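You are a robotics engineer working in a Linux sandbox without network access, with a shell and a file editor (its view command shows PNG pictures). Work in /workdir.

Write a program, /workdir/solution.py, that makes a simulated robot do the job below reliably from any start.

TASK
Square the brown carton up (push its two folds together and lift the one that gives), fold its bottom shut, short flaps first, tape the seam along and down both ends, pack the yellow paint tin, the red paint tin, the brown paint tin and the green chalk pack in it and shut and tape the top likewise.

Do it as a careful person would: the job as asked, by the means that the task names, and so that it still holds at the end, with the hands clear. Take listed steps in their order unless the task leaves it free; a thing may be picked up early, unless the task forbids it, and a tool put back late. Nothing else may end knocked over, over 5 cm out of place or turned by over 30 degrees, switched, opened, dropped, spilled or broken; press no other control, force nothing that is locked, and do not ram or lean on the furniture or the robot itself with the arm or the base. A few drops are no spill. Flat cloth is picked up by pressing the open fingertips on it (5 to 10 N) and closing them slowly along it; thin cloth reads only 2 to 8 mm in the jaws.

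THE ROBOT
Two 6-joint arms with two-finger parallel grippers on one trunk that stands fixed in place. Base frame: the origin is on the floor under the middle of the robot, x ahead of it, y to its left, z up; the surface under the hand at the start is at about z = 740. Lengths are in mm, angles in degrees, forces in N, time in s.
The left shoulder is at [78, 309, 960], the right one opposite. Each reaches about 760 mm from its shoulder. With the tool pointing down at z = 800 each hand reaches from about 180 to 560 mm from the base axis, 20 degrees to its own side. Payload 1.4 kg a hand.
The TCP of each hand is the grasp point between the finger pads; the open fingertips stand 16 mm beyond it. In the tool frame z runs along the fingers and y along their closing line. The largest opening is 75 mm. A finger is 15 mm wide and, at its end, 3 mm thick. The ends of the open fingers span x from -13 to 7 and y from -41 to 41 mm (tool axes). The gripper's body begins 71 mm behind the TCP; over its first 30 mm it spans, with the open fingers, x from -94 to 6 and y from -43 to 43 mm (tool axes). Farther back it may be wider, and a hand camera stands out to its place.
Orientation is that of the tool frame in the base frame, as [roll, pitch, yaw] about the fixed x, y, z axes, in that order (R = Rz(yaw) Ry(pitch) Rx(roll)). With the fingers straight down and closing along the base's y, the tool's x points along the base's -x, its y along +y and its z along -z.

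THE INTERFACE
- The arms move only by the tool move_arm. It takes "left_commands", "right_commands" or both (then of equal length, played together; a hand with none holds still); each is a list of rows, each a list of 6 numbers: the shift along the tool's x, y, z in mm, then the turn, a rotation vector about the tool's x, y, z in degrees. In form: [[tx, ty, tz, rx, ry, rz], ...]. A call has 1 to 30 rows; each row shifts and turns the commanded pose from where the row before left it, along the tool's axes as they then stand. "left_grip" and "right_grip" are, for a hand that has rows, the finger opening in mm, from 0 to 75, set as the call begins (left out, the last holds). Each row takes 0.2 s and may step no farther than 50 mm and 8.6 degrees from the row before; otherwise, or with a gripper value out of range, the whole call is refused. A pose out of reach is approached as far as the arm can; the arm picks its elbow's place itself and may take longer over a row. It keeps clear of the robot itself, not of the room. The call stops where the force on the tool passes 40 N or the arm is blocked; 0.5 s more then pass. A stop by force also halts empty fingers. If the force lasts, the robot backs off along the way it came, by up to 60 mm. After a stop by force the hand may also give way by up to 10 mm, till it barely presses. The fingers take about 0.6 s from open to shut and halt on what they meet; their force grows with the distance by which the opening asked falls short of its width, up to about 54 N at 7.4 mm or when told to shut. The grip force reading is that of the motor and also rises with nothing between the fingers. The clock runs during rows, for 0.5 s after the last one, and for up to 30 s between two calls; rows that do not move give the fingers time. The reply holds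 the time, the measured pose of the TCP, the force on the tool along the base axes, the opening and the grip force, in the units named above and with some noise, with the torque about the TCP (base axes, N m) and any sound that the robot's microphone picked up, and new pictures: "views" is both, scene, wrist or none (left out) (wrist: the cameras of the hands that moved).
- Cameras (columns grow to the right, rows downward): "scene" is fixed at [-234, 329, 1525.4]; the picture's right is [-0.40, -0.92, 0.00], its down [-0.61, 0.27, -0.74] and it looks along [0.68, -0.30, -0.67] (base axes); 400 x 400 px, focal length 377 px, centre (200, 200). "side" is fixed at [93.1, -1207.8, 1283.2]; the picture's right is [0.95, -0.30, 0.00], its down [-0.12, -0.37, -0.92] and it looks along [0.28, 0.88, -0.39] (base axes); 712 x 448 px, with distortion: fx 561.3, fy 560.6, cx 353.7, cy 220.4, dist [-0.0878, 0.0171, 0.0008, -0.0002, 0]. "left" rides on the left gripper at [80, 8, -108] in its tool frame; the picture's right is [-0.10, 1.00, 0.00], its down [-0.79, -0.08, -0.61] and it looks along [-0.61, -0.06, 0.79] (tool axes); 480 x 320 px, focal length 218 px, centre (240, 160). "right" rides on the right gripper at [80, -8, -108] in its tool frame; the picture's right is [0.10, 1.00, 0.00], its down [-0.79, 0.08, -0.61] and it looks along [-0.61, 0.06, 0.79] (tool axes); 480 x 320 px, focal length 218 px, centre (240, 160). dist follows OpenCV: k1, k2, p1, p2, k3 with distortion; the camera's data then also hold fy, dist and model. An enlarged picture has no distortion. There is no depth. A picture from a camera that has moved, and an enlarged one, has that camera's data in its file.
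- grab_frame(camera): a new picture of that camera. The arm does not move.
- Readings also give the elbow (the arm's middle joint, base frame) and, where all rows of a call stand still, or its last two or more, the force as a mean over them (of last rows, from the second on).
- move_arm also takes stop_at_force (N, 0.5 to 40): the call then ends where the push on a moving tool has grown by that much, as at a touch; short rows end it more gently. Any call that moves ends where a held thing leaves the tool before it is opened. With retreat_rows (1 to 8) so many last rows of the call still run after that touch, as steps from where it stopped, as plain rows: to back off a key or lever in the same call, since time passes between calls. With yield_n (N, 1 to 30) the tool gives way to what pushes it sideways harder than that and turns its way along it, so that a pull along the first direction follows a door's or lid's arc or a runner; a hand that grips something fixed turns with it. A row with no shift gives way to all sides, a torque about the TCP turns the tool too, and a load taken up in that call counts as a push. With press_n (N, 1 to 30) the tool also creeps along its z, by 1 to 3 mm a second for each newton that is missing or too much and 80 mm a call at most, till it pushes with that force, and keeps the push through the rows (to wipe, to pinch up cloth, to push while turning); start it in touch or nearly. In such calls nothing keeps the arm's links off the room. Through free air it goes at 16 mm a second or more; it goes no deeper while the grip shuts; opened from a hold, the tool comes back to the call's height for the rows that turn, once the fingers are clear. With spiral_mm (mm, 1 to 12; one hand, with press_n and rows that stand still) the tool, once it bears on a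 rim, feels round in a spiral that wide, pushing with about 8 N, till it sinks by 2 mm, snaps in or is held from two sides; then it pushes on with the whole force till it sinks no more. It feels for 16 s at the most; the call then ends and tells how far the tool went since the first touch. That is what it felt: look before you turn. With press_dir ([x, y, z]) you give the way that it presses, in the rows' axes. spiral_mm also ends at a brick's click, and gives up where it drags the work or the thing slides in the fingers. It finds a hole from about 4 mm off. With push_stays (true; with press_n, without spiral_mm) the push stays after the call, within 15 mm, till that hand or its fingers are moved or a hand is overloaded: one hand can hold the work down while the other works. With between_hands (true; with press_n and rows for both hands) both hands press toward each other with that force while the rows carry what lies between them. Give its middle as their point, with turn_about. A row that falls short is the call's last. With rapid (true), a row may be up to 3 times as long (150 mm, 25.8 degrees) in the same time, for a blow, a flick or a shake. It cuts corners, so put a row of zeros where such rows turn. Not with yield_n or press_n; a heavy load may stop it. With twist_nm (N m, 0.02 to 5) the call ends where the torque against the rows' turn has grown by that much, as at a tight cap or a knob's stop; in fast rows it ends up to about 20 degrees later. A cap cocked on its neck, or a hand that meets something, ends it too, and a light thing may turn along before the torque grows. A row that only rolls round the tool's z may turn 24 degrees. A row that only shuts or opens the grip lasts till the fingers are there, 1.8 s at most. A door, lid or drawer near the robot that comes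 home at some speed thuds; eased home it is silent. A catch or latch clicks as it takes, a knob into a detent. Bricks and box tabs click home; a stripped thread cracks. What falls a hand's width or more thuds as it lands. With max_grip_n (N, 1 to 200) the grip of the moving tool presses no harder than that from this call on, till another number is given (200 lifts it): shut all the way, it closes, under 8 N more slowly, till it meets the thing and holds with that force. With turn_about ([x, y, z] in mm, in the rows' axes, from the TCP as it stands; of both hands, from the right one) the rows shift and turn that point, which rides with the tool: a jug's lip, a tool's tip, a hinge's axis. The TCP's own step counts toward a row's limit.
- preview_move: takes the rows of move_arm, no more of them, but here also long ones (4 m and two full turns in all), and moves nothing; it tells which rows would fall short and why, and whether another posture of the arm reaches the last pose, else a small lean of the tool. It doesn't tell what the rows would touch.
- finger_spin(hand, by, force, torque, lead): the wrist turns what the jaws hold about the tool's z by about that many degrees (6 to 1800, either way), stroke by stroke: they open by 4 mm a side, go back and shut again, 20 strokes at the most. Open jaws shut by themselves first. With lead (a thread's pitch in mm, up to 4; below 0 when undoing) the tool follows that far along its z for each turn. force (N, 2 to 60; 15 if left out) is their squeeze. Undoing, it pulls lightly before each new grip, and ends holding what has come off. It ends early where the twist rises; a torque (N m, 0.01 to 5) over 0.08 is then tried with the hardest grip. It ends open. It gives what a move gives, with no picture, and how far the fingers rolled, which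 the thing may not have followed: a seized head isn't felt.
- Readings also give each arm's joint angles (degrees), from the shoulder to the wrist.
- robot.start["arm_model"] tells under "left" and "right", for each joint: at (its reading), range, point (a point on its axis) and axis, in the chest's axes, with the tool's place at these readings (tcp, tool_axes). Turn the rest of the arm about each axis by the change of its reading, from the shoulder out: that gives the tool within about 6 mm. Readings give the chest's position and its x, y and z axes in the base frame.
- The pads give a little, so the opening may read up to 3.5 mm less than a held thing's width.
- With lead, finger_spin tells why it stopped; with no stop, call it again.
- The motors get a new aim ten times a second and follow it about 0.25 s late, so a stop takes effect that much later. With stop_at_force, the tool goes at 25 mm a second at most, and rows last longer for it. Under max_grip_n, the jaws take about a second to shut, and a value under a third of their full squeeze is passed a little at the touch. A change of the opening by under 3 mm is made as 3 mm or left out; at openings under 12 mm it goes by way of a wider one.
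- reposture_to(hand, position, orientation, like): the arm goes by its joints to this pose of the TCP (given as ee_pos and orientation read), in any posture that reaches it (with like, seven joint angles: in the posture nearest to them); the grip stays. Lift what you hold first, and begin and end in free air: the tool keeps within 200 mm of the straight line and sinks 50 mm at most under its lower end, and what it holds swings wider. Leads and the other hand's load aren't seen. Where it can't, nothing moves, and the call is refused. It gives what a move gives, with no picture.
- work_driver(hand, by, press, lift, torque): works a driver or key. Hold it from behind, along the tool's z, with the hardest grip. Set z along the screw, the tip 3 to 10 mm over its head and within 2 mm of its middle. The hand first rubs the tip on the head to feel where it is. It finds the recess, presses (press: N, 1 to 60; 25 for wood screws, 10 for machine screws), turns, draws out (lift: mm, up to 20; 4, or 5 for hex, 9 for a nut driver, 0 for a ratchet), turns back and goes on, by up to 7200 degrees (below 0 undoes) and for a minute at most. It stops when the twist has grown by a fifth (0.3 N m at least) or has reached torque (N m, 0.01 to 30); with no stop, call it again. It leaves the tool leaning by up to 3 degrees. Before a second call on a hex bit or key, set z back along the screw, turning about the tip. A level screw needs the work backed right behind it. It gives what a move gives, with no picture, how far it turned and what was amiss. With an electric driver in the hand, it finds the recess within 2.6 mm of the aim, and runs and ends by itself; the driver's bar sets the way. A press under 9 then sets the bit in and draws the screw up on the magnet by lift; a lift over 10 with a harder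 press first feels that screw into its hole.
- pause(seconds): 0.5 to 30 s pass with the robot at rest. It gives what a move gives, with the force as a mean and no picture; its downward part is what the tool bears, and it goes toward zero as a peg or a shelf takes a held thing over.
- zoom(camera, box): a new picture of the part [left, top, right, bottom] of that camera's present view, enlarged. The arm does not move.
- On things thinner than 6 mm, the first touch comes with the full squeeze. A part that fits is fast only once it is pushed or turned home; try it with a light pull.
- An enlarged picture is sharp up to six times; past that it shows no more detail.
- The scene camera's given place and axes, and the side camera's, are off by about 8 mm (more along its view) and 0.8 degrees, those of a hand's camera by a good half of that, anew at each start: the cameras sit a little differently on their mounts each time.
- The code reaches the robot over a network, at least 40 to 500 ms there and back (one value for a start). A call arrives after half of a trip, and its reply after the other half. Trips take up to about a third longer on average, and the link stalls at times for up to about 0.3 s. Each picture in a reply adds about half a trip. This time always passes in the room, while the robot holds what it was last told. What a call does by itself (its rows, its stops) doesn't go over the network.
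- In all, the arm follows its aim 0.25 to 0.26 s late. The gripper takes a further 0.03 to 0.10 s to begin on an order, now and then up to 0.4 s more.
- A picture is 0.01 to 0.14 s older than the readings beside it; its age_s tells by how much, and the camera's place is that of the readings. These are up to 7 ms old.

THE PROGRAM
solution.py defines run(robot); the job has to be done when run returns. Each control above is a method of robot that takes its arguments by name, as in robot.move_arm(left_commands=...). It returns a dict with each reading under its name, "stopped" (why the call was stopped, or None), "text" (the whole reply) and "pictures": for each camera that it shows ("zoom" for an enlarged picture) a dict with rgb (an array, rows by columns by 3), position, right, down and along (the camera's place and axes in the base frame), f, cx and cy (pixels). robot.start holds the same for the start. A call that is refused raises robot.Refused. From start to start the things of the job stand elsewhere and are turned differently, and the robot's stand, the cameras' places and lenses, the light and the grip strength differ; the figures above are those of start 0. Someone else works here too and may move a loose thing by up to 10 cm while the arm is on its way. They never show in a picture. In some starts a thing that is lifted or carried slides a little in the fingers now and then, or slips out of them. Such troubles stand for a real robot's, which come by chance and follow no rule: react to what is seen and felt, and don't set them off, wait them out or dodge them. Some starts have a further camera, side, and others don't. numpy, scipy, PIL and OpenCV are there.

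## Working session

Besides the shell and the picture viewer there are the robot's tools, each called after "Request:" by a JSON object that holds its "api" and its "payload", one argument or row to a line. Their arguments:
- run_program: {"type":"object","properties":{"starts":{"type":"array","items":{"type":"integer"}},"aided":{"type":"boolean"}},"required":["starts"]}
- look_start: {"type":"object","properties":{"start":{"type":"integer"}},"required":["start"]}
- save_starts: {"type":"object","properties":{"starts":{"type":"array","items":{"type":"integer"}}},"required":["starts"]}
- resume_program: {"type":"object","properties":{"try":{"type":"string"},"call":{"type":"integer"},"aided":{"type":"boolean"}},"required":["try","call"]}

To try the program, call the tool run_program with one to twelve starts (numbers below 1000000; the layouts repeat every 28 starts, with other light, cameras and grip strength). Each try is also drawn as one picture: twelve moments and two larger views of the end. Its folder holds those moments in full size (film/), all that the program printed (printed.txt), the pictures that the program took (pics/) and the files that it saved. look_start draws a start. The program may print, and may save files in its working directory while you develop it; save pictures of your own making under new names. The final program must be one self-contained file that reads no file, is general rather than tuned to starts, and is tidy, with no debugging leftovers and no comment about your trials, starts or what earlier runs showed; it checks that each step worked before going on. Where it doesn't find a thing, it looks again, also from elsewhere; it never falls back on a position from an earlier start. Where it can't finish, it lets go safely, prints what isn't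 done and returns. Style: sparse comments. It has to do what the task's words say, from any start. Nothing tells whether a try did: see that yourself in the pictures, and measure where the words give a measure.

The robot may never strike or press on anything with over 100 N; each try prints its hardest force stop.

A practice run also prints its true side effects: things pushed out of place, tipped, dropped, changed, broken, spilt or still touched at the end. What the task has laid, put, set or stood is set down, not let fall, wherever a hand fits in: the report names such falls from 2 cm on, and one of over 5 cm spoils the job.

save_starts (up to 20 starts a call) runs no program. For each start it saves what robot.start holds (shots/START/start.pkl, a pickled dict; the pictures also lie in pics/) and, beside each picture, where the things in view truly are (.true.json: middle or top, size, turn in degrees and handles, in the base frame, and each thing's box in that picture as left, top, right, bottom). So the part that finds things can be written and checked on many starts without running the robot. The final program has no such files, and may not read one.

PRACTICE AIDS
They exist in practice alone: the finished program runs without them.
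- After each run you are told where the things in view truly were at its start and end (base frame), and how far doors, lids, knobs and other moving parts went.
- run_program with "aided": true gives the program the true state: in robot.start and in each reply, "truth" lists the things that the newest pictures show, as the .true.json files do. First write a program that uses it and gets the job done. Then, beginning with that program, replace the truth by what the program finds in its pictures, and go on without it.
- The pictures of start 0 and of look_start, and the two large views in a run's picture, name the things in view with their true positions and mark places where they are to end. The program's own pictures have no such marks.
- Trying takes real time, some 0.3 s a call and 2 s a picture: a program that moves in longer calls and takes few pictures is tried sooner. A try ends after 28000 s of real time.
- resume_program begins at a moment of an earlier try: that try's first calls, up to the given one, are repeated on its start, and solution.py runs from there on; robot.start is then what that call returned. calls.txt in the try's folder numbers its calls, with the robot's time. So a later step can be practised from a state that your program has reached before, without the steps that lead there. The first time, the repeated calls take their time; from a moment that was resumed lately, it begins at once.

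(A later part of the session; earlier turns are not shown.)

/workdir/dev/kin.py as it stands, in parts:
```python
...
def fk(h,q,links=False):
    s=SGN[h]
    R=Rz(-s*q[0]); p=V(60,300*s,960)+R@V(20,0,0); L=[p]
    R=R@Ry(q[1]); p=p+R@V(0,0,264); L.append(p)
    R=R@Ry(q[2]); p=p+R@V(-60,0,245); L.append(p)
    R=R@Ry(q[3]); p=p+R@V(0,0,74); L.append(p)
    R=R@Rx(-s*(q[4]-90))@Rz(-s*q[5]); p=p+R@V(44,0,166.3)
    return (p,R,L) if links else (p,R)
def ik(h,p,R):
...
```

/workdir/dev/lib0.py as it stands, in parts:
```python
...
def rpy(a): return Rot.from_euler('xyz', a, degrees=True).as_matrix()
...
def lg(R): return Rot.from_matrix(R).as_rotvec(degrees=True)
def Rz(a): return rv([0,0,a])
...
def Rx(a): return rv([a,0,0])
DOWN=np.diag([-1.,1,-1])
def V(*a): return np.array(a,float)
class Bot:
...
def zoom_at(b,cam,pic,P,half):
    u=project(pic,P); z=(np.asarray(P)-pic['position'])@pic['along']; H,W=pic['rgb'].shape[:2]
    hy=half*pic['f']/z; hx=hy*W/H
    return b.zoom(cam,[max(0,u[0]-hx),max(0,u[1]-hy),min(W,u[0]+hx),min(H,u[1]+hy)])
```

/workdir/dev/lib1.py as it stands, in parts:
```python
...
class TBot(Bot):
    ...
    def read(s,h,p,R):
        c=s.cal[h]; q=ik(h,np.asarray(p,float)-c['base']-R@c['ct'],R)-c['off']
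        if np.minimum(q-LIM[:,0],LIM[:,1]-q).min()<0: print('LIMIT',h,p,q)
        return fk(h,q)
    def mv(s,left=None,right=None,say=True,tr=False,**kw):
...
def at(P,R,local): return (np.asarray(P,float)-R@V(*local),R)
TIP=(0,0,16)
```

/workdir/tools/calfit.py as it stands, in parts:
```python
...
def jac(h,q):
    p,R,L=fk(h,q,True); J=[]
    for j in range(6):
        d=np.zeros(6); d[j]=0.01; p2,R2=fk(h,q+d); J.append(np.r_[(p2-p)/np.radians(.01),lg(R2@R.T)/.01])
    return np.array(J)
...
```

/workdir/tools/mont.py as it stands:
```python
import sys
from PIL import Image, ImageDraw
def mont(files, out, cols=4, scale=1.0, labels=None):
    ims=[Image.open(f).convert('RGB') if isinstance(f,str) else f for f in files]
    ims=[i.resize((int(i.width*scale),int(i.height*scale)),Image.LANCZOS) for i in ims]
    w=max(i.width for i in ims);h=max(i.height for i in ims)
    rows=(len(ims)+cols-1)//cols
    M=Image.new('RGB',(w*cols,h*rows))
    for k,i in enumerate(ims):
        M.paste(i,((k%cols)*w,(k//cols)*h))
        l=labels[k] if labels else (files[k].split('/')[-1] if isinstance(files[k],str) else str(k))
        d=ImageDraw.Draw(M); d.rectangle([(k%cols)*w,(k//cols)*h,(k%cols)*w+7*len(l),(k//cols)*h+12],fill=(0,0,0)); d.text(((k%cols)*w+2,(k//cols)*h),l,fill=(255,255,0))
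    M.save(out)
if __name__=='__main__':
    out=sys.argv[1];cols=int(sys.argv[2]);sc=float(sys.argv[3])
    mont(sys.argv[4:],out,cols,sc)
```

View /workdir/scratch/a.png

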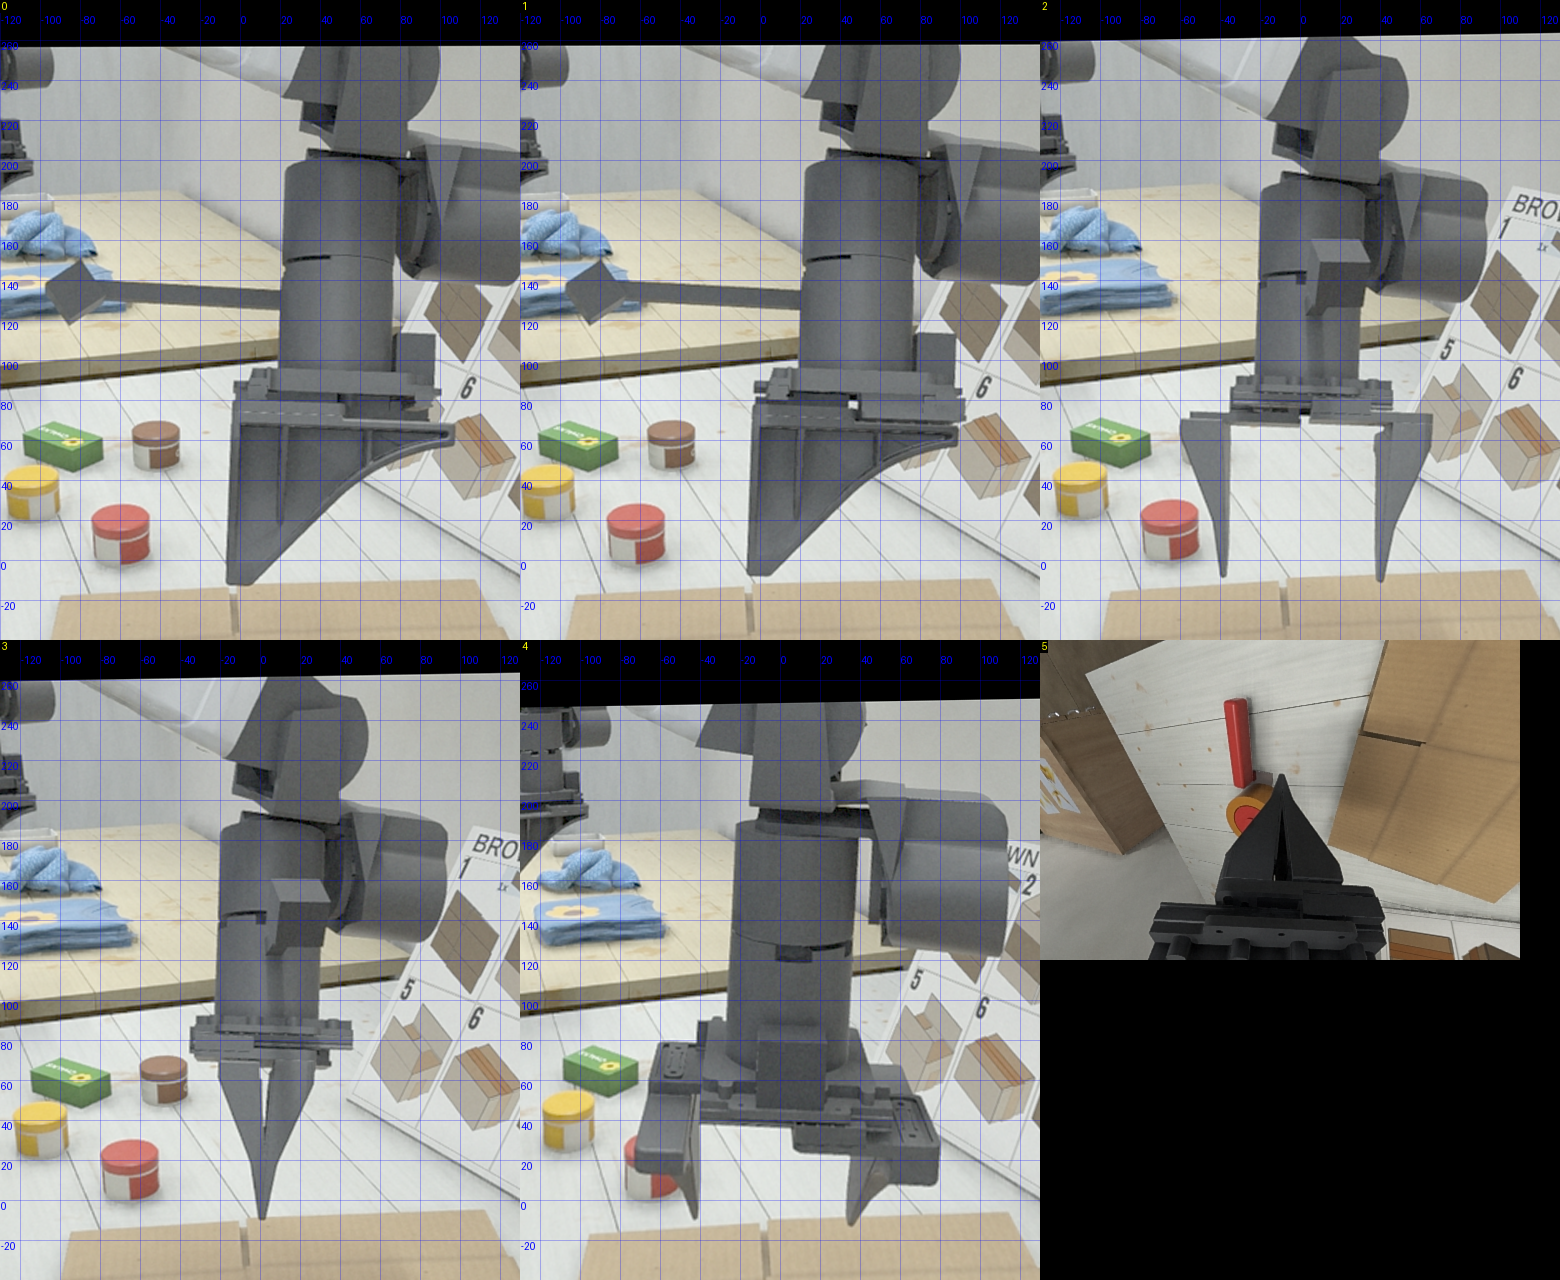

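```bash
cd /workdir; cat > tools/v.sh <<'E'
#!/bin/bash
# v.sh cols scale pattern... : montage from the newest run (or $D)
cd /workdir; rm -f scratch/a.png; D=${D:-$(ls -dt runs/*/|head -1)}; c=$1; s=$2; shift 2; F=(); for p in "$@"; do F+=($(eval ls $D/pics/$p.png)); done
python3 tools/mont.py scratch/a.png $c $s "${F[@]}"
E
chmod +x tools/v.sh; tools/v.sh 3 1 '007_*' '01[012]_scene'
```

```text
(no output)
```

View /workdir/scratch/a.png

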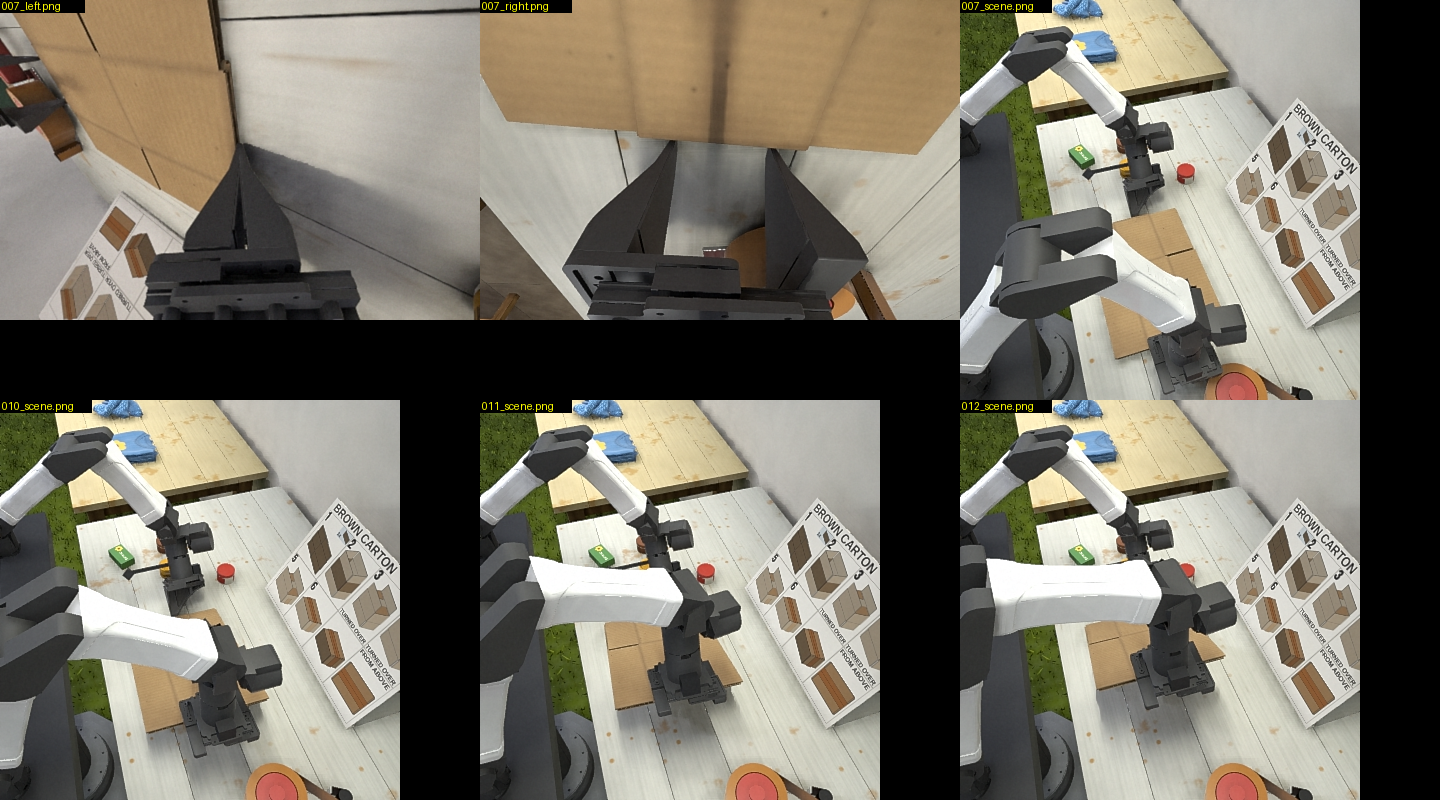

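```bash
cd /workdir; cat > dev/e7.py <<'E'
def run(robot):
    b=Bot(robot); side=robot.start['pictures']['side']
    U=Rz(-16);C=V(385,-263,745)
    for u,v in ((-90,-90),(230,-90),(70,-110)):
        zoom_at(b,'side',side,C+U@V(u,v,0),38)
    for u,v in ((-90,-70),):
        zoom_at(b,'scene',robot.start['pictures']['scene'],C+U@V(u,v,0),60)
E
cat dev/lib0.py dev/kin.py dev/e7.py > solution.py
```

```text
(no output)
```

Request:
{"api": "run_program", "payload": {
  "starts": [1]
}}

```text
start 1: the program ran to its end; ended at 1 s after 4 calls; force stops 0; side effects: none; picture: runs/010_start1/film.png
truly, at the start (base frame, mm): brown carton middle [385.0, -263.0, 742.0], turned -16.0 degrees; yellow paint tin middle [330.0, 47.0, 759.0], turned -167.0 degrees; brown carton inside top [373.0, -306.0, 813.0], turned -16.0 degrees; red paint tin middle [389.0, -61.0, 759.0], turned 134.0 degrees; brown paint tin middle [468.0, 123.0, 759.0], turned 118.0 degrees; green chalk pack middle [378.0, 167.0, 753.0], turned 123.0 degrees; brown carton left wall middle [356.0, -255.0, 748.0], turned to 2.0 degrees (shut 90.0, open 0.0); brown carton left top flap middle [380.0, -175.0, 748.0], turned to 0.0 degrees (shut 90.0, open 0.0); brown carton front top flap middle [410.0, -180.0, 742.0], turned to 0.0 degrees (shut 90.0, open 0.0); brown carton left bottom flap middle [333.0, -334.0, 748.0], turned to 0.0 degrees (shut 90.0, open 0.0); brown carton front bottom flap middle [361.0, -346.0, 742.0], turned to 0.0 degrees (shut 90.0, open 0.0); brown carton back wall middle [519.0, -303.0, 751.0], turned to 178.0 degrees (shut 90.0, open 0.0); brown carton back top flap middle [544.0, -220.0, 751.0], turned to 0.0 degrees (shut 90.0, open 0.0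); brown carton back bottom flap middle [495.0, -385.0, 751.0], turned to 0.0 degrees (shut 90.0, open 0.0); brown carton right bottom flap middle [525.0, -390.0, 744.0], turned to -0.0 degrees (shut 90.0, open 0.0); red tape gun middle [479.0, -561.0, 769.0], turned -12.0 degrees
truly, at the end (base frame, mm): brown carton middle [385.0, -263.0, 742.0], turned -16.0 degrees; yellow paint tin middle [330.0, 47.0, 759.0], turned -167.0 degrees; brown carton inside top [373.0, -306.0, 813.0], turned -16.0 degrees; red paint tin middle [389.0, -61.0, 759.0], turned 134.0 degrees; brown paint tin middle [468.0, 123.0, 759.0], turned 118.0 degrees; green chalk pack middle [378.0, 167.0, 753.0], turned 123.0 degrees; brown carton left wall middle [356.0, -255.0, 748.0], turned to 2.0 degrees (shut 90.0, open 0.0); brown carton left top flap middle [380.0, -175.0, 748.0], turned to 0.0 degrees (shut 90.0, open 0.0); brown carton front top flap middle [410.0, -180.0, 742.0], turned to 0.0 degrees (shut 90.0, open 0.0); brown carton left bottom flap middle [333.0, -334.0, 748.0], turned to 0.0 degrees (shut 90.0, open 0.0); brown carton front bottom flap middle [361.0, -346.0, 742.0], turned to 0.0 degrees (shut 90.0, open 0.0); brown carton back wall middle [519.0, -303.0, 751.0], turned to 178.0 degrees (shut 90.0, open 0.0); brown carton back top flap middle [544.0, -220.0, 751.0], turned to 0.0 degrees (shut 90.0, open 0.0); brown carton back bottom flap middle [495.0, -385.0, 751.0], turned to 0.0 degrees (shut 90.0, open 0.0); brown carton right bottom flap middle [525.0, -390.0, 744.0], turned to -0.0 degrees (shut 90.0, open 0.0); red tape gun middle [479.0, -561.0, 769.0], turned -12.0 degrees
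truly, parts that move: brown carton left wall turns from 90 (shut) to 0 (open) degrees: 2 at the start, 2 to 2 on the way, 2 at the end; brown carton left top flap turns from 90 (shut) to 0 (open) degrees: 0 at the start, 0 to 0 on the way, 0 at the end; brown carton front top flap turns from 90 (shut) to 0 (open) degrees: 0 at the start, 0 to 0 on the way, 0 at the end; brown carton left bottom flap turns from 90 (shut) to 0 (open) degrees: 0 at the start, 0 to 0 on the way, 0 at the end; brown carton front bottom flap turns from 90 (shut) to 0 (open) degrees: 0 at the start, 0 to 0 on the way, 0 at the end; brown carton back wall turns from 90 (shut) to 0 (open) degrees: 178 at the start, 178 to 178 on the way, 178 at the end; brown carton back top flap turns from 90 (shut) to 0 (open) degrees: 0 at the start, 0 to 0 on the way, 0 at the end; brown carton back bottom flap turns from 90 (shut) to 0 (open) degrees: 0 at the start, 0 to 0 on the way, 0 at the end
```

```bash
cd /workdir; tools/v.sh 2 1.2 '*zoom'
```

```text
(no output)
```

View /workdir/scratch/a.png

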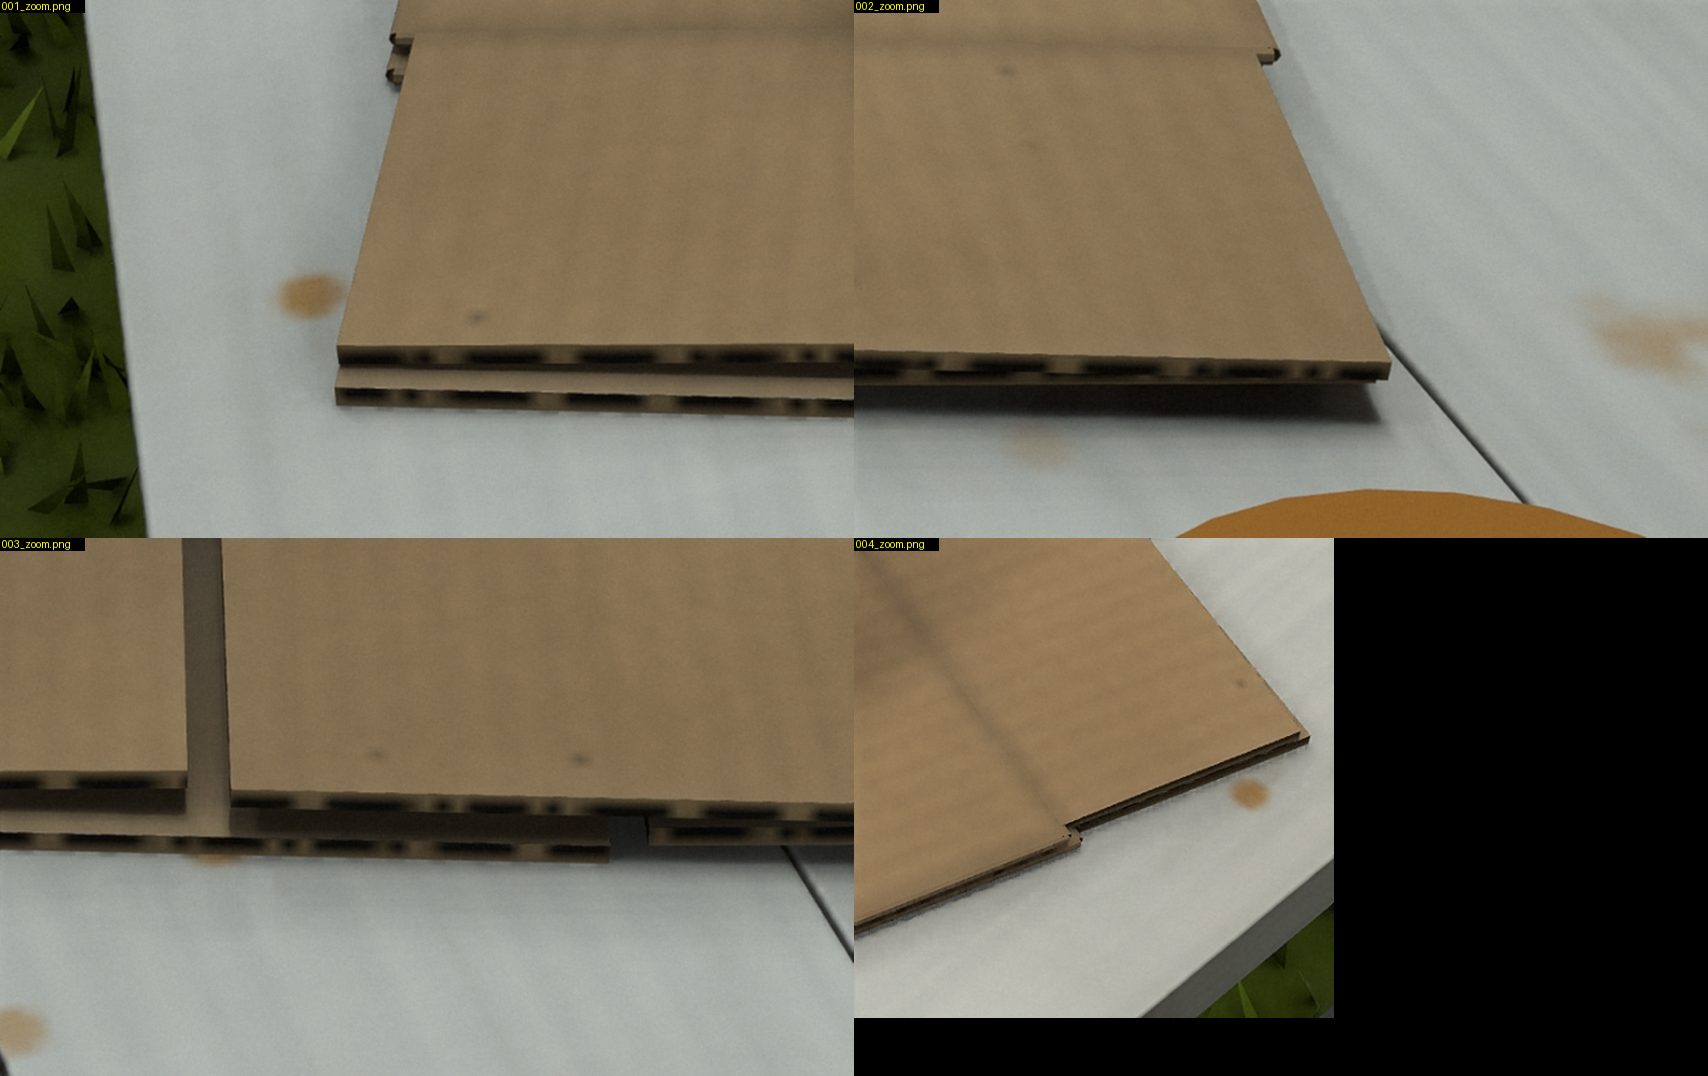

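```bash
cd /workdir; python3 - <<'E'
exec(open('/workdir/tools/calfit.py').read().split("if __name__")[0])
log=pickle.load(open('runs/009_start6/log.pkl','rb'))
X=[];Y=[]
for r,cmd in log:
  for h in ('left','right'):
    q=ik(h,V(*r[h+'_ee_pos']),rpy(r[h+'_orientation'])); qc=ik(h,*cmd[h]); J=jac(h,q)
    tau=J[:,:3]@V(*r[h+'_contact_force'])/1000+J[:,3:]@V(*r[h+'_moment'])
    X.append(np.radians(q-qc));Y.append(tau)
    if h=='right':
      with np.printoptions(precision=2): print(q-qc,tau)
X=np.array(X);Y=np.array(Y)
print((X*Y).sum(0)/(X*X).sum(0))
with np.printoptions(precision=2): print((Y-X*(X*Y).sum(0)/(X*X).sum(0)).std(0))
E
```

```text
[ 0.27 -0.76  1.   -0.15  0.29 -0.58] [ 0.61  0.49  1.57  1.11 -0.12 -0.25]
[-0.05 -0.45 -0.13 -0.32  0.32 -0.43] [-0.11 -0.44 -0.14  0.09  0.03 -0.03]
[-0.12 -0.48 -0.29  0.09  0.27 -0.49] [-0.44 -0.59 -0.47 -0.08  0.18 -0.01]
[-0.09 -0.66 -0.24  0.21  0.27 -0.46] [-0.19 -0.74 -0.5  -0.02  0.06 -0.04]
[-0.07 -0.59 -0.27  0.08  0.25 -0.44] [-0.42 -0.56 -0.5  -0.12  0.21 -0.01]
[-0.16  0.53 -0.25 -0.41  0.25 -0.52] [-0.31 -0.02 -0.34 -0.29  0.22 -0.04]
[-0.79  0.96 -0.54 -0.45  1.13 -0.67] [-1.21 -0.37 -1.59 -1.08  0.5   0.09]
[-1.08  1.1   0.12 -0.74  2.35 -0.46] [-1.66  0.64  0.35 -0.09  0.8  -0.06]
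[-2.88  0.35  0.25 -0.03  7.37 -1.86] [-3.63  0.17  0.37  0.2   1.79 -0.23]
[-5.68 -1.27  0.52  6.94 19.4  -1.52] [-7.69 -1.5   0.63  1.48  3.89 -0.24]
[-0.95  0.52 -0.13  0.62  6.61  0.18] [-1.62 -0.13  0.58  0.57  0.99 -0.02]
[71.5 33.  95.5 18.2 11.6  9. ]
[0.55 0.52 0.42 0.54 0.25 0.08]
```

```bash
cd /workdir; cat >> dev/lib1.py <<'E'
KP=V(80,80,80,10.5,10.5,10)
def jac(h,q):
    p,R=fk(h,q); J=[]
    for e in np.eye(6):
        p2,R2=fk(h,q+0.01*e); J.append(np.r_[(p2-p)/np.radians(.01)/1000,lg(R2@R.T)/.01])
    return np.array(J)
def push(h,pose,F,local=(0,0,0)):
    p,R=pose; q=ik(h,p,R); F=np.asarray(F,float)
    return fk(h,q+np.degrees(jac(h,q)@np.r_[F,np.cross(R@V(*local)/1000,F)]/KP))
E
cat > dev/e8.py <<'E'
def run(robot):
    b=TBot(robot)
    C=V(420,-60,740); U=Rz(-90)
    w=lambda u,v,z: C+U@V(u,v,z)
    first=True
    for aL,aR in ((6,0),(25,0),(25,-12),(-10,0)):
        print('== lean',aL,aR)
        RL=Rx(-aL)@DOWN; RR=Rx(-aR)@Rz(-90)@DOWN
        L=lambda u,z,F: push('left',at(w(u,0,z),RL,(0,-3,16)),U@V(F,0,-1),TIP)
        Rr=lambda u,z,F: push('right',at(w(u,0,z),RR,(6,0,16)),U@V(-F,0,-F*z/340),TIP)
        if first: b.mv(left=[L(-125,100,0)],right=[Rr(265,100,0)],lg_=0,rg=60,say=False); first=False
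        b.mv(left=[L(-112,10,0),L(-112,-1,0)],right=[Rr(255,10,0),Rr(255,-1,0)],say=False)
        b.mv(left=[L(-104,-1,0),L(-101,-1,5)],right=[Rr(247,-1,0),Rr(243,0,5)],say=False)
        for F,z in ((12,8),(22,10),(32,10)):
            b.mv(left=[L(-101,-1,F)]*2,right=[Rr(243,z,F)]*2,views='scene',tr=True,step=10,turn=2)
        b.mv(left=[L(-101,-1,5),L(-112,5,0)],right=[Rr(243,0,5),Rr(255,5,0)],say=False,step=10,turn=2)
E
cat dev/lib0.py dev/kin.py dev/lib1.py dev/e8.py > solution.py
```

```text
(no output)
```

Request:
{"api": "run_program", "payload": {
  "starts": [6],
  "aided": true
}}

```text
start 6: the program ran to its end; ended at 51 s after 25 calls; force stops 0; side effects: none; picture: runs/011_start6/film.png
truly, at the start (base frame, mm): brown carton middle [420.0, -60.0, 742.0], turned -90.0 degrees; yellow paint tin middle [457.0, 199.0, 759.0], turned 2.0 degrees; brown carton inside top [375.0, -60.0, 813.0], turned -90.0 degrees; red paint tin middle [604.0, 130.0, 759.0], turned -175.0 degrees; brown paint tin middle [474.0, 302.0, 759.0], turned -159.0 degrees; green chalk pack middle [342.0, 296.0, 753.0], turned -70.0 degrees; brown carton left bottom flap middle [338.0, -30.0, 748.0], turned to 0.0 degrees (shut 90.0, open 0.0); brown carton front bottom flap middle [334.0, -60.0, 742.0], turned to 0.0 degrees (shut 90.0, open 0.0); brown carton left wall middle [420.0, -30.0, 748.0], turned to 2.0 degrees (shut 90.0, open 0.0); brown carton back bottom flap middle [334.0, -200.0, 751.0], turned to 0.0 degrees (shut 90.0, open 0.0); brown carton right bottom flap middle [338.0, -230.0, 744.0], turned to -0.0 degrees (shut 90.0, open 0.0); brown carton back wall middle [420.0, -200.0, 751.0], turned to 178.0 degrees (shut 90.0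, open 0.0); brown carton left top flap middle [502.0, -30.0, 748.0], turned to 0.0 degrees (shut 90.0, open 0.0); brown carton front top flap middle [506.0, -60.0, 742.0], turned to 0.0 degrees (shut 90.0, open 0.0); brown carton right wall middle [420.0, -230.0, 744.0], turned to 2.0 degrees (shut 90.0, open 0.0); brown carton back top flap middle [506.0, -200.0, 751.0], turned to 0.0 degrees (shut 90.0, open 0.0)
truly, at the end (base frame, mm): brown carton middle [354.0, -109.0, 742.0], turned -124.0 degrees; yellow paint tin middle [457.0, 199.0, 759.0], turned 2.0 degrees; brown carton inside top [318.0, -84.0, 813.0], turned -124.0 degrees; red paint tin middle [604.0, 130.0, 759.0], turned -175.0 degrees; brown paint tin middle [474.0, 302.0, 759.0], turned -159.0 degrees; green chalk pack middle [342.0, 296.0, 753.0], turned -70.0 degrees; brown carton back top flap middle [347.0, -274.0, 750.0], turned to 0.5 degrees (shut 90.0, open 0.0); brown carton right top flap middle [327.0, -296.0, 744.0], turned to -0.1 degrees (shut 90.0, open 0.0); brown carton left wall middle [371.0, -84.0, 748.0], turned to 2.0 degrees (shut 90.0, open 0.0); brown carton left bottom flap middle [303.0, -38.0, 748.0], turned to 0.0 degrees (shut 90.0, open 0.0); brown carton front top flap middle [426.0, -158.0, 742.0], turned to 0.5 degrees (shut 90.0, open 0.0); brown carton back wall middle [276.0, -225.0, 751.0], turned to 178.0 degrees (shut 90.0, open 0.0); brown carton left top flap middle [439.0, -131.0, 748.0], turned to -0.1 degrees (shut 90.0, open 0.0); brown carton right wall middle [259.0, -250.0, 744.0], turned to 2.0 degrees (shut 90.0, open 0.0); brown carton front bottom flap middle [283.0, -61.0, 742.0], turned to 0.4 degrees (shut 90.0, open 0.0); red tape gun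 middle [456.0, -469.0, 769.0], turned 8.0 degrees
truly, parts that move: brown carton left bottom flap turns from 90 (shut) to 0 (open) degrees: 0 at the start, 0 to 0 on the way, 0 at the end; brown carton front bottom flap turns from 90 (shut) to 0 (open) degrees: 0 at the start, 0 to 0.4 on the way, 0.4 at the end; brown carton left wall turns from 90 (shut) to 0 (open) degrees: 2 at the start, 2 to 4 on the way, 2 at the end; brown carton back bottom flap turns from 90 (shut) to 0 (open) degrees: 0 at the start, 0 to 0 on the way, 0 at the end; brown carton right bottom flap turns from 90 (shut) to 0 (open) degrees: -0 at the start, -0 to 0.1 on the way, 0.1 at the end; brown carton back wall turns from 90 (shut) to 0 (open) degrees: 178 at the start, 176 to 178 on the way, 178 at the end; brown carton left top flap turns from 90 (shut) to 0 (open) degrees: 0 at the start, -0.1 to 0 on the way, -0.1 at the end; brown carton front top flap turns from 90 (shut) to 0 (open) degrees: 0 at the start, 0 to 0.6 on the way, 0.5 at the end
 -22. ] rot [-17.9  -3.3  -5.5] F [0.2, -23.1, -1.4] w 59.9
   T bbfk=0 brown carton[426.0, -62.0, 742.0] yaw-92.0 tilt0 btfk=0 bwk=176 ftf=0 lbf=0 ltf=0 lw=4 rbf=-0 rtf=-0 rw=4
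STOP stopped in row 7 (right hand): the arm was blocked; the commanded pose is now the measured one
12 l p [431.3  48.6 759.1] err [ 23.8 129.9 -78.7] rot [27.1  3.5 14.2] F [0.5, 0.7, -0.2] w 0.0
12 r p [ 422.3 -309.4  765.2] err [  38.6 -132.2  -40.4] rot [-32.   -6.2  -6.8] F [-0.8, -0.3, 0.3] w 59.9
   T brown carton[424.0, -62.0, 742.0] yaw-93.0 tilt0 btfk=0 bwk=178 fbf=0 ftf=0 lbf=0 ltf=0 lw=2 rbf=0 rtf=-0 rw=2
== lean 25 -12
16 l p [420.9  -5.3 779.6] err [-1.5 -2.9  2.7] rot [-1.8  0.4  0.3] F [-2.5, 2.3, 0.3] w 0.0
16 r p [ 407.2 -253.4  783.6] err [2.3 8.8 7.9] rot [ 4.  -0.4 -0.3] F [1.6, -0.9, 0.8] w 59.9
   T bbfk=0 brown carton[368.0, -98.0, 742.0] yaw-120.0 tilt0 btfk=0 bwk=178 fbf=0 ftf=0 lbf=0 ltf=-0 lw=2 rtf=0 rw=2
17 l p [416.9 -44.8 805.2] err [-1.4 -0.5 -0.5] rot [-1.7  0.7  0.2] F [-1.8, 1.4, -0.3] w 0.0
17 r p [ 392.6 -216.8  803.3] err [ 0.8  8.2 10.2] rot [ 4.1 -0.2 -0.2] F [-0.2, -1.3, 1.8] w 59.9
   T bbfk=0 brown carton[368.0, -98.0, 742.0] yaw-120.0 tilt0 btfk=0 bwk=178 fbf=0 ftf=0 lbf=0 ltf=-0 lw=2 rtf=0 rw=2
18 l p [407.4 -81.5 835.9] err [-0.1 -0.2 -1.9] rot [-1.6  1.2  0.5] F [-1.8, 1.0, -1.1] w 0.0
18 r p [ 382.  -185.3  826.4] err [ 2.6  6.9 14.4] rot [ 4.1 -0.7 -0.2] F [0.7, -0.8, 1.4] w 59.9
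   T bbfk=0 brown carton[368.0, -98.0, 742.0] yaw-120.0 tilt0 btfk=0 bwk=178 fbf=0 ftf=0 lbf=0 ltf=-0 lw=2 rtf=0 rw=2
== lean -10 0
22 l p [431.5 -41.6 772. ] err [ 2.7 -6.2  8. ] rot [-2.7 -0.2 -0.2] F [8.4, -4.7, -0.6] w 0.0
22 r p [ 405.3 -245.5  776.3] err [-3.   9.9  3.1] rot [ 4.4  0.9 -0.2] F [2.4, -1.4, -2.4] w 59.9
   T bbfk=0 brown carton[354.0, -109.0, 742.0] yaw-124.0 tilt0 btfk=0 bwk=178 fbf=0 ftf=0 lbf=0 ltf=-0 lw=2 rtf=-0 rw=2
23 l p [427.2 -97.1 785.7] err [-2.4  1.5 -1.1] rot [-1.4  1.3 -0.2] F [-0.7, 1.9, -1.1] w 0.0
23 r p [ 395.9 -204.5  794.9] err [-0.5  9.9  6.7] rot [ 4.4  0.5 -0. ] F [3.6, -1.3, -1.7] w 59.9
   T bbfk=0 brown carton[354.0, -109.0, 742.0] yaw-124.0 tilt0 btfk=0 bwk=178 fbf=0 ftf=0 lbf=0 ltf=-0 lw=2 rtf=-0 rw=2
24 l p [ 425.  -157.1  824.4] err [2.8 0.5 4.3] rot [-1.7  0.4  0. ] F [-9.4, 8.6, -0.8] w 0.0
24 r p [ 382.7 -170.1  815.7] err [-1.1  7.  10.1] rot [ 4.2  0.6 -0.2] F [0.9, -1.5, -0.2] w 59.9
   T bbfk=0 brown carton[354.0, -109.0, 742.0] yaw-124.0 tilt0 btfk=0 bwk=178 fbf=0 ftf=0 lbf=0 ltf=-0 lw=2 rtf=-0 rw=2
```

```bash
cd /workdir; head -24 runs/011_start6/printed.txt | cut -c1-170
```

```text
== lean 6 0
4 l p [422.3  41.4 761.5] err [ -5.8  64.8 -12.9] rot [12.7  2.9  1.4] F [2.5, 10.3, 3.1] w 0.0
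4 r p [ 422.  -302.3  759.7] err [ 13.6 -46.9 -13.6] rot [-10.2  -2.   -2.5] F [2.7, -12.1, -1.6] w 59.9
   T bbfk=0 brown carton[419.0, -62.0, 742.0] yaw-90.0 tilt0 btfk=0 bwk=178 ftf=0 lbf=0 ltf=0 lw=2 rbf=-0 rtf=-0 rw=2
5 l p [422.1  38.2 762.6] err [ -5.2 116.9 -40.8] rot [24.2  4.5  4.1] F [-5.3, 24.0, 2.0] w 0.0
5 r p [ 420.8 -298.8  760.8] err [ 24.3 -84.5 -27.4] rot [-19.7  -3.9  -4.3] F [2.1, -19.9, -2.5] w 59.9
   T bbfk=0 brown carton[419.0, -61.0, 742.0] yaw-90.0 tilt0 btfk=0 bwk=178 ftf=0 lbf=0 ltf=0 lw=2 rbf=-0 rtf=-0 rw=2
STOP stopped in row 8 (left hand): the arm was blocked (hand on something outside); the commanded pose is now the measured one
6 l p [413.2  45.4 761. ] err [ -5.  173.9 -78.8] rot [39.7  4.8  6.4] F [-0.2, 0.1, 0.0] w 0.0
6 r p [ 422.2 -309.   759.5] err [  38.4 -131.8  -46.1] rot [-33.1  -6.8  -5.3] F [-2.1, -0.9, 1.1] w 59.9
   T brown carton[418.0, -63.0, 742.0] yaw-90.0 tilt0 btfk=0 bwk=178 fbf=0 ftf=0 lbf=0 ltf=0 lw=2 rbf=-0 rtf=-0 rw=2
== lean 25 0
10 l p [428.4  47.4 759.6] err [  6.   49.8 -17.3] rot [6.8 2.1 5.2] F [-2.2, 14.9, 2.9] w 0.0
10 r p [ 417.9 -301.3  761.2] err [  9.5 -45.9 -12.1] rot [-8.4 -1.1 -3.7] F [0.2, -15.8, -1.9] w 59.9
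   T bbfk=0 brown carton[424.0, -61.0, 742.0] yaw-91.0 tilt0 btfk=0 bwk=178 ftf=0 lbf=0 ltf=0 lw=2 rbf=-0 rtf=-0 rw=2
11 l p [430.2  44.  760.7] err [ 11.9  88.3 -45. ] rot [15.7  3.3  9.1] F [1.3, 22.6, 1.4] w 0.0
11 r p [ 418.9 -298.3  766.1] err [ 22.4 -84.  -22. ] rot [-17.9  -3.3  -5.5] F [0.2, -23.1, -1.4] w 59.9
   T bbfk=0 brown carton[426.0, -62.0, 742.0] yaw-92.0 tilt0 btfk=0 bwk=176 ftf=0 lbf=0 ltf=0 lw=4 rbf=-0 rtf=-0 rw=4
STOP stopped in row 7 (right hand): the arm was blocked; the commanded pose is now the measured one
12 l p [431.3  48.6 759.1] err [ 23.8 129.9 -78.7] rot [27.1  3.5 14.2] F [0.5, 0.7, -0.2] w 0.0
12 r p [ 422.3 -309.4  765.2] err [  38.6 -132.2  -40.4] rot [-32.   -6.2  -6.8] F [-0.8, -0.3, 0.3] w 59.9
   T brown carton[424.0, -62.0, 742.0] yaw-93.0 tilt0 btfk=0 bwk=178 fbf=0 ftf=0 lbf=0 ltf=0 lw=2 rbf=0 rtf=-0 rw=2
== lean 25 -12
16 l p [420.9  -5.3 779.6] err [-1.5 -2.9  2.7] rot [-1.8  0.4  0.3] F [-2.5, 2.3, 0.3] w 0.0
```

```bash
cd /workdir; cat > dev/e8.py <<'E'
def run(robot):
    b=TBot(robot)
    first=True; C=V(420,-60,740); U=Rz(-90)
    for aL,aR,F in ((38,0,12),(38,0,20),(25,0,12),(25,0,20),(12,0,20),(25,-12,20),(25,12,20),(50,0,20)):
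        print('== lean',aL,aR,F)
        w=lambda u,v,z: C+U@V(u,v,z)
        RL=Rx(-aL)@DOWN; RR=Rx(aR)@Rz(-90)@DOWN
        L=lambda u,z,F: push('left',at(w(u,0,z),RL,(0,-3,16)),U@V(F,0,-2),TIP)
        Rr=lambda u,z,F: push('right',at(w(u,0,z),RR,(6,0,16)),U@V(-F,0,-F*z/340),TIP)
        if first: b.mv(left=[L(-125,100,0)],right=[Rr(265,100,0)],lg_=0,rg=60,say=False); first=False
        b.mv(left=[L(-112,10,0),L(-112,-1,0)],right=[Rr(255,10,0),Rr(255,-1,0)],say=False)
        b.mv(left=[L(-104,-1,0),L(-101,-1,5),L(-101,-1,F)],right=[Rr(247,-1,0),Rr(243,0,5),Rr(243,0,F)],say=False,step=15,turn=3)
        r=b.mv(right=[Rr(243,22,F)]*2,views='scene',tr=True,step=10,turn=2)
        b.mv(right=[Rr(243,0,F)],say=False,step=10)
        r=b.mv(left=[L(-101,-1,5),L(-112,5,0)],right=[Rr(243,0,5),Rr(255,5,0)],say=False,step=15,turn=3,views='scene',tr=True)
        for t in r['truth']:
            if t['name']=='brown carton': C=V(*t['centre'][:2],740); U=Rz(t['yaw'])
E
cat dev/lib0.py dev/kin.py dev/lib1.py dev/e8.py > solution.py
```

```text
(no output)
```

Request:
{"api": "run_program", "payload": {
  "starts": [6],
  "aided": true
}}

```text
start 6: the program ran to its end; ended at 68 s after 41 calls; force stops 2, the hardest at 40 N; side effects: carton back is still touched; picture: runs/012_start6/film.png
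truly, at the start (base frame, mm): brown carton middle [420.0, -60.0, 742.0], turned -90.0 degrees; yellow paint tin middle [457.0, 199.0, 759.0], turned 2.0 degrees; brown carton inside top [375.0, -60.0, 813.0], turned -90.0 degrees; red paint tin middle [604.0, 130.0, 759.0], turned -175.0 degrees; brown paint tin middle [474.0, 302.0, 759.0], turned -159.0 degrees; green chalk pack middle [342.0, 296.0, 753.0], turned -70.0 degrees; brown carton left bottom flap middle [338.0, -30.0, 748.0], turned to 0.0 degrees (shut 90.0, open 0.0); brown carton front bottom flap middle [334.0, -60.0, 742.0], turned to 0.0 degrees (shut 90.0, open 0.0); brown carton left wall middle [420.0, -30.0, 748.0], turned to 2.0 degrees (shut 90.0, open 0.0); brown carton back bottom flap middle [334.0, -200.0, 751.0], turned to 0.0 degrees (shut 90.0, open 0.0); brown carton right bottom flap middle [338.0, -230.0, 744.0], turned to -0.0 degrees (shut 90.0, open 0.0); brown carton back wall middle [420.0, -200.0, 751.0], turned to 178.0 degrees (shut 90.0, open 0.0); brown carton left top flap middle [502.0, -30.0, 748.0], turned to 0.0 degrees (shut 90.0, open 0.0); brown carton front top flap middle [506.0, -60.0, 742.0], turned to 0.0 degrees (shut 90.0, open 0.0); brown carton right wall middle [420.0, -230.0, 744.0], turned to 2.0 degrees (shut 90.0, open 0.0); brown carton back top flap middle [506.0, -200.0, 751.0], turned to 0.0 degrees (shut 90.0, open 0.0)
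truly, at the end (base frame, mm): brown carton middle [312.0, -288.0, 745.0], turned -53.0 degrees; yellow paint tin middle [457.0, 199.0, 759.0], turned 2.0 degrees; brown carton inside top [278.0, -316.0, 817.0], turned -53.0 degrees; red paint tin middle [604.0, 130.0, 759.0], turned -175.0 degrees; brown paint tin middle [474.0, 302.0, 759.0], turned -159.0 degrees; green chalk pack middle [342.0, 296.0, 753.0], turned -70.0 degrees; brown carton back wall middle [396.0, -400.0, 749.0], turned to 178.0 degrees (shut 90.0, open 0.0); brown carton right wall middle [414.0, -424.0, 742.0], turned to 2.0 degrees (shut 90.0, open 0.0); brown carton back top flap middle [465.0, -348.0, 749.0], turned to 0.0 degrees (shut 90.0, open 0.0); brown carton right top flap middle [480.0, -375.0, 742.0], turned to 0.4 degrees (shut 90.0, open 0.0); brown carton back bottom flap middle [327.0, -452.0, 749.0], turned to 0.0 degrees (shut 90.0, open 0.0); brown carton right bottom flap middle [348.0, -473.0, 742.0], turned to 0.3 degrees (shut 90.0, open 0.0); red tape gun middle [478.0, -519.0, 769.0], turned 8.0 degrees; brown carton front top flap middle [382.0, -236.0, 745.0], turned to 0.3 degrees (shut 90.0, open 0.0); brown carton front bottom flap middle [243.0, -339.0, 745.0], turned to 0.4 degrees (shut 90.0, open 0.0); brown carton left wall middle [295.0, -264.0, 753.0], turned to 2.0 degrees (shut 90.0, open 0.0)
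truly, parts that move: brown carton left bottom flap turns from 90 (shut) to 0 (open) degrees: 0 at the start, 0 to 0 on the way, 0 at the end; brown carton front bottom flap turns from 90 (shut) to 0 (open) degrees: 0 at the start, 0 to 0.4 on the way, 0.4 at the end; brown carton left wall turns from 90 (shut) to 0 (open) degrees: 2 at the start, 2 to 7.2 on the way, 2 at the end; brown carton back bottom flap turns from 90 (shut) to 0 (open) degrees: 0 at the start, 0 to 0 on the way, 0 at the end; brown carton right bottom flap turns from 90 (shut) to 0 (open) degrees: -0 at the start, -0 to 0.3 on the way, 0.3 at the end; brown carton back wall turns from 90 (shut) to 0 (open) degrees: 178 at the start, 172.8 to 178 on the way, 178 at the end; brown carton left top flap turns from 90 (shut) to 0 (open) degrees: 0 at the start, 0 to 0 on the way, 0 at the end; brown carton front top flap turns from 90 (shut) to 0 (open) degrees: 0 at the start, 0 to 0.3 on the way, 0.3 at the end
w 59.9
   T bbfk=0 brown carton[416.0, -61.0, 746.0] yaw-91.0 tilt2 btfk=0 bwk=178 ftf=0 lbf=0 ltf=0 lw=2 rbf=0 rtf=0 rw=2
   T bbfk=0 brown carton[417.0, -62.0, 742.0] yaw-90.0 tilt0 bwk=178 fbf=0 ftf=0 lbf=0 ltf=0 lw=2 rbf=0 rtf=0 rw=2
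== lean 25 0 20
19 r p [ 414.6 -300.4  772.5] err [ 19.8 -75.4 -23.2] rot [-17.2  -3.2  -4.2] F [1.8, -18.3, -0.8] w 59.9
   T bbfk=0 brown carton[417.0, -63.0, 742.0] yaw-91.0 tilt0 btfk=0 bwk=173 ftf=0 lbf=0 ltf=0 lw=7 rbf=0 rtf=0 rw=7
   T bbfk=0 brown carton[417.0, -63.0, 742.0] yaw-90.0 tilt0 bwk=178 ftf=0 lbf=0 ltf=0 lw=2 rbf=0 red tape gun[454.0, -456.0, 769.0] yaw10.0 tilt0 rtf=0 rw=2
== lean 12 0 20
24 r p [ 413.5 -299.8  770.5] err [ 18.9 -73.9 -25.1] rot [-16.8  -2.7  -3.7] F [0.1, -17.1, -1.9] w 59.9
   T bbfk=0 brown carton[417.0, -62.0, 742.0] yaw-90.0 tilt0 btfk=0 bwk=174 ftf=0 lbf=0 ltf=0 lw=6 rbf=0 rtf=0 rw=6
   T brown carton[417.0, -62.0, 742.0] yaw-90.0 tilt0 bwk=178 fbf=0 ftf=0 lbf=0 ltf=0 lw=2 rbf=0 red tape gun[454.0, -456.0, 769.0] yaw10.0 tilt0 rtf=0 rw=2
== lean 25 -12 20
29 r p [ 419.1 -297.8  772.4] err [ 15.2 -81.  -16.3] rot [-18.   -2.3  -4.6] F [-4.2, -18.1, -0.6] w 59.9
   T bbfk=0 brown carton[416.0, -63.0, 745.0] yaw-90.0 tilt2 btfk=0 bwk=178 ftf=0 lbf=0 ltf=0 lw=2 rbf=0 rtf=0 rw=2
   T bbfk=0 brown carton[417.0, -63.0, 742.0] yaw-90.0 tilt0 btfk=0 bwk=178 ftf=0 lbf=0 ltf=0 lw=2 rbf=0 rtf=0 rw=2
== lean 25 12 20
34 r p [ 390.6 -240.3  793.7] err [-0.  -4.4 -6.4] rot [-1.   0.1  0.5] F [4.2, -1.2, -3.5] w 59.9
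   T bbfk=0 brown carton[415.0, -115.0, 742.0] yaw-93.0 tilt0 btfk=0 bwk=178 fbf=0 lbf=0 ltf=0 lw=2 rbf=0 rtf=0 rw=2
   T bbfk=0 brown carton[423.0, -155.0, 745.0] yaw-93.0 tilt2 btfk=0 bwk=178 fbf=0 lbf=0 lw=2 rbf=0 red tape gun[460.0, -475.0, 769.0] yaw10.0 tilt0 rtf=0 rw=2
== lean 50 0 20
STOP stopped in row 5 (left hand): the force on the tool passed its limit at 40 N (the readings are from after the stop); the commanded pose is now the measured one
STOP stopped in row 4 (left hand): the force on the tool passed its limit at 40 N (the readings are from after the stop); the commanded pose is now the measured one
39 r p [ 383.9 -311.5  787.2] err [ 0.7 -3.6 -5.9] rot [-0.8 -0.1  0.1] F [2.8, -1.4, -1.7] w 59.9
   T bbfk=0 brown carton[314.0, -227.0, 742.0] yaw-58.0 tilt0 btfk=0 bwk=178 fbf=0 ftf=0 ltf=0 lw=2 rbf=0 rtf=0 rw=2
   T bbfk=0 brown carton[312.0, -288.0, 745.0] yaw-53.0 tilt2 btfk=0 bwk=178 fbf=0 ftf=0 lw=2 rbf=0 red tape gun[478.0, -519.0, 769.0] yaw8.0 tilt0 rtf=0 rw=2
```

```bash
cd /workdir; head -16 $(ls -dt runs/*/|head -1)/printed.txt | cut -c1-170
```

```text
== lean 38 0 12
4 r p [ 418.  -300.   772.4] err [ 10.1 -44.3 -13.9] rot [-10.   -1.5  -2.6] F [2.2, -11.2, -2.7] w 59.9
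   T bbfk=0 brown carton[419.0, -59.0, 746.0] yaw-90.0 tilt2 btfk=0 bwk=178 ftf=0 lbf=0 ltf=0 lw=2 rbf=-0 rtf=0 rw=2
   T brown carton[419.0, -60.0, 742.0] yaw-90.0 tilt0 btfk=0 bwk=178 ftf=0 lbf=0 ltf=0 lw=2 rbf=0 red tape gun[454.0, -456.0, 769.0] yaw10.0 tilt0 rtf=0 rw=2
== lean 38 0 20
9 r p [ 419.1 -299.6  772.4] err [ 21.9 -76.8 -23.4] rot [-17.1  -3.7  -4.3] F [2.8, -18.8, -0.8] w 59.9
   T bbfk=0 brown carton[417.0, -61.0, 745.0] yaw-91.0 tilt2 btfk=0 bwk=178 ftf=0 lbf=0 ltf=0 lw=2 rbf=0 rtf=0 rw=2
   T brown carton[418.0, -61.0, 742.0] yaw-91.0 tilt0 btfk=0 bwk=178 ftf=0 lbf=0 ltf=0 lw=2 rbf=0 red tape gun[454.0, -456.0, 769.0] yaw10.0 tilt0 rtf=0 rw=2
== lean 25 0 12
14 r p [ 412.  -301.9  772.9] err [  8.9 -44.6 -13.7] rot [-9.8 -1.3 -3.1] F [1.6, -10.9, -1.4] w 59.9
   T bbfk=0 brown carton[416.0, -61.0, 746.0] yaw-91.0 tilt2 btfk=0 bwk=178 ftf=0 lbf=0 ltf=0 lw=2 rbf=0 rtf=0 rw=2
   T bbfk=0 brown carton[417.0, -62.0, 742.0] yaw-90.0 tilt0 bwk=178 fbf=0 ftf=0 lbf=0 ltf=0 lw=2 rbf=0 rtf=0 rw=2
== lean 25 0 20
19 r p [ 414.6 -300.4  772.5] err [ 19.8 -75.4 -23.2] rot [-17.2  -3.2  -4.2] F [1.8, -18.3, -0.8] w 59.9
   T bbfk=0 brown carton[417.0, -63.0, 742.0] yaw-91.0 tilt0 btfk=0 bwk=173 ftf=0 lbf=0 ltf=0 lw=7 rbf=0 rtf=0 rw=7
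   T bbfk=0 brown carton[417.0, -63.0, 742.0] yaw-90.0 tilt0 bwk=178 ftf=0 lbf=0 ltf=0 lw=2 rbf=0 red tape gun[454.0, -456.0, 769.0] yaw10.0 tilt0 rtf=0 rw=2
```

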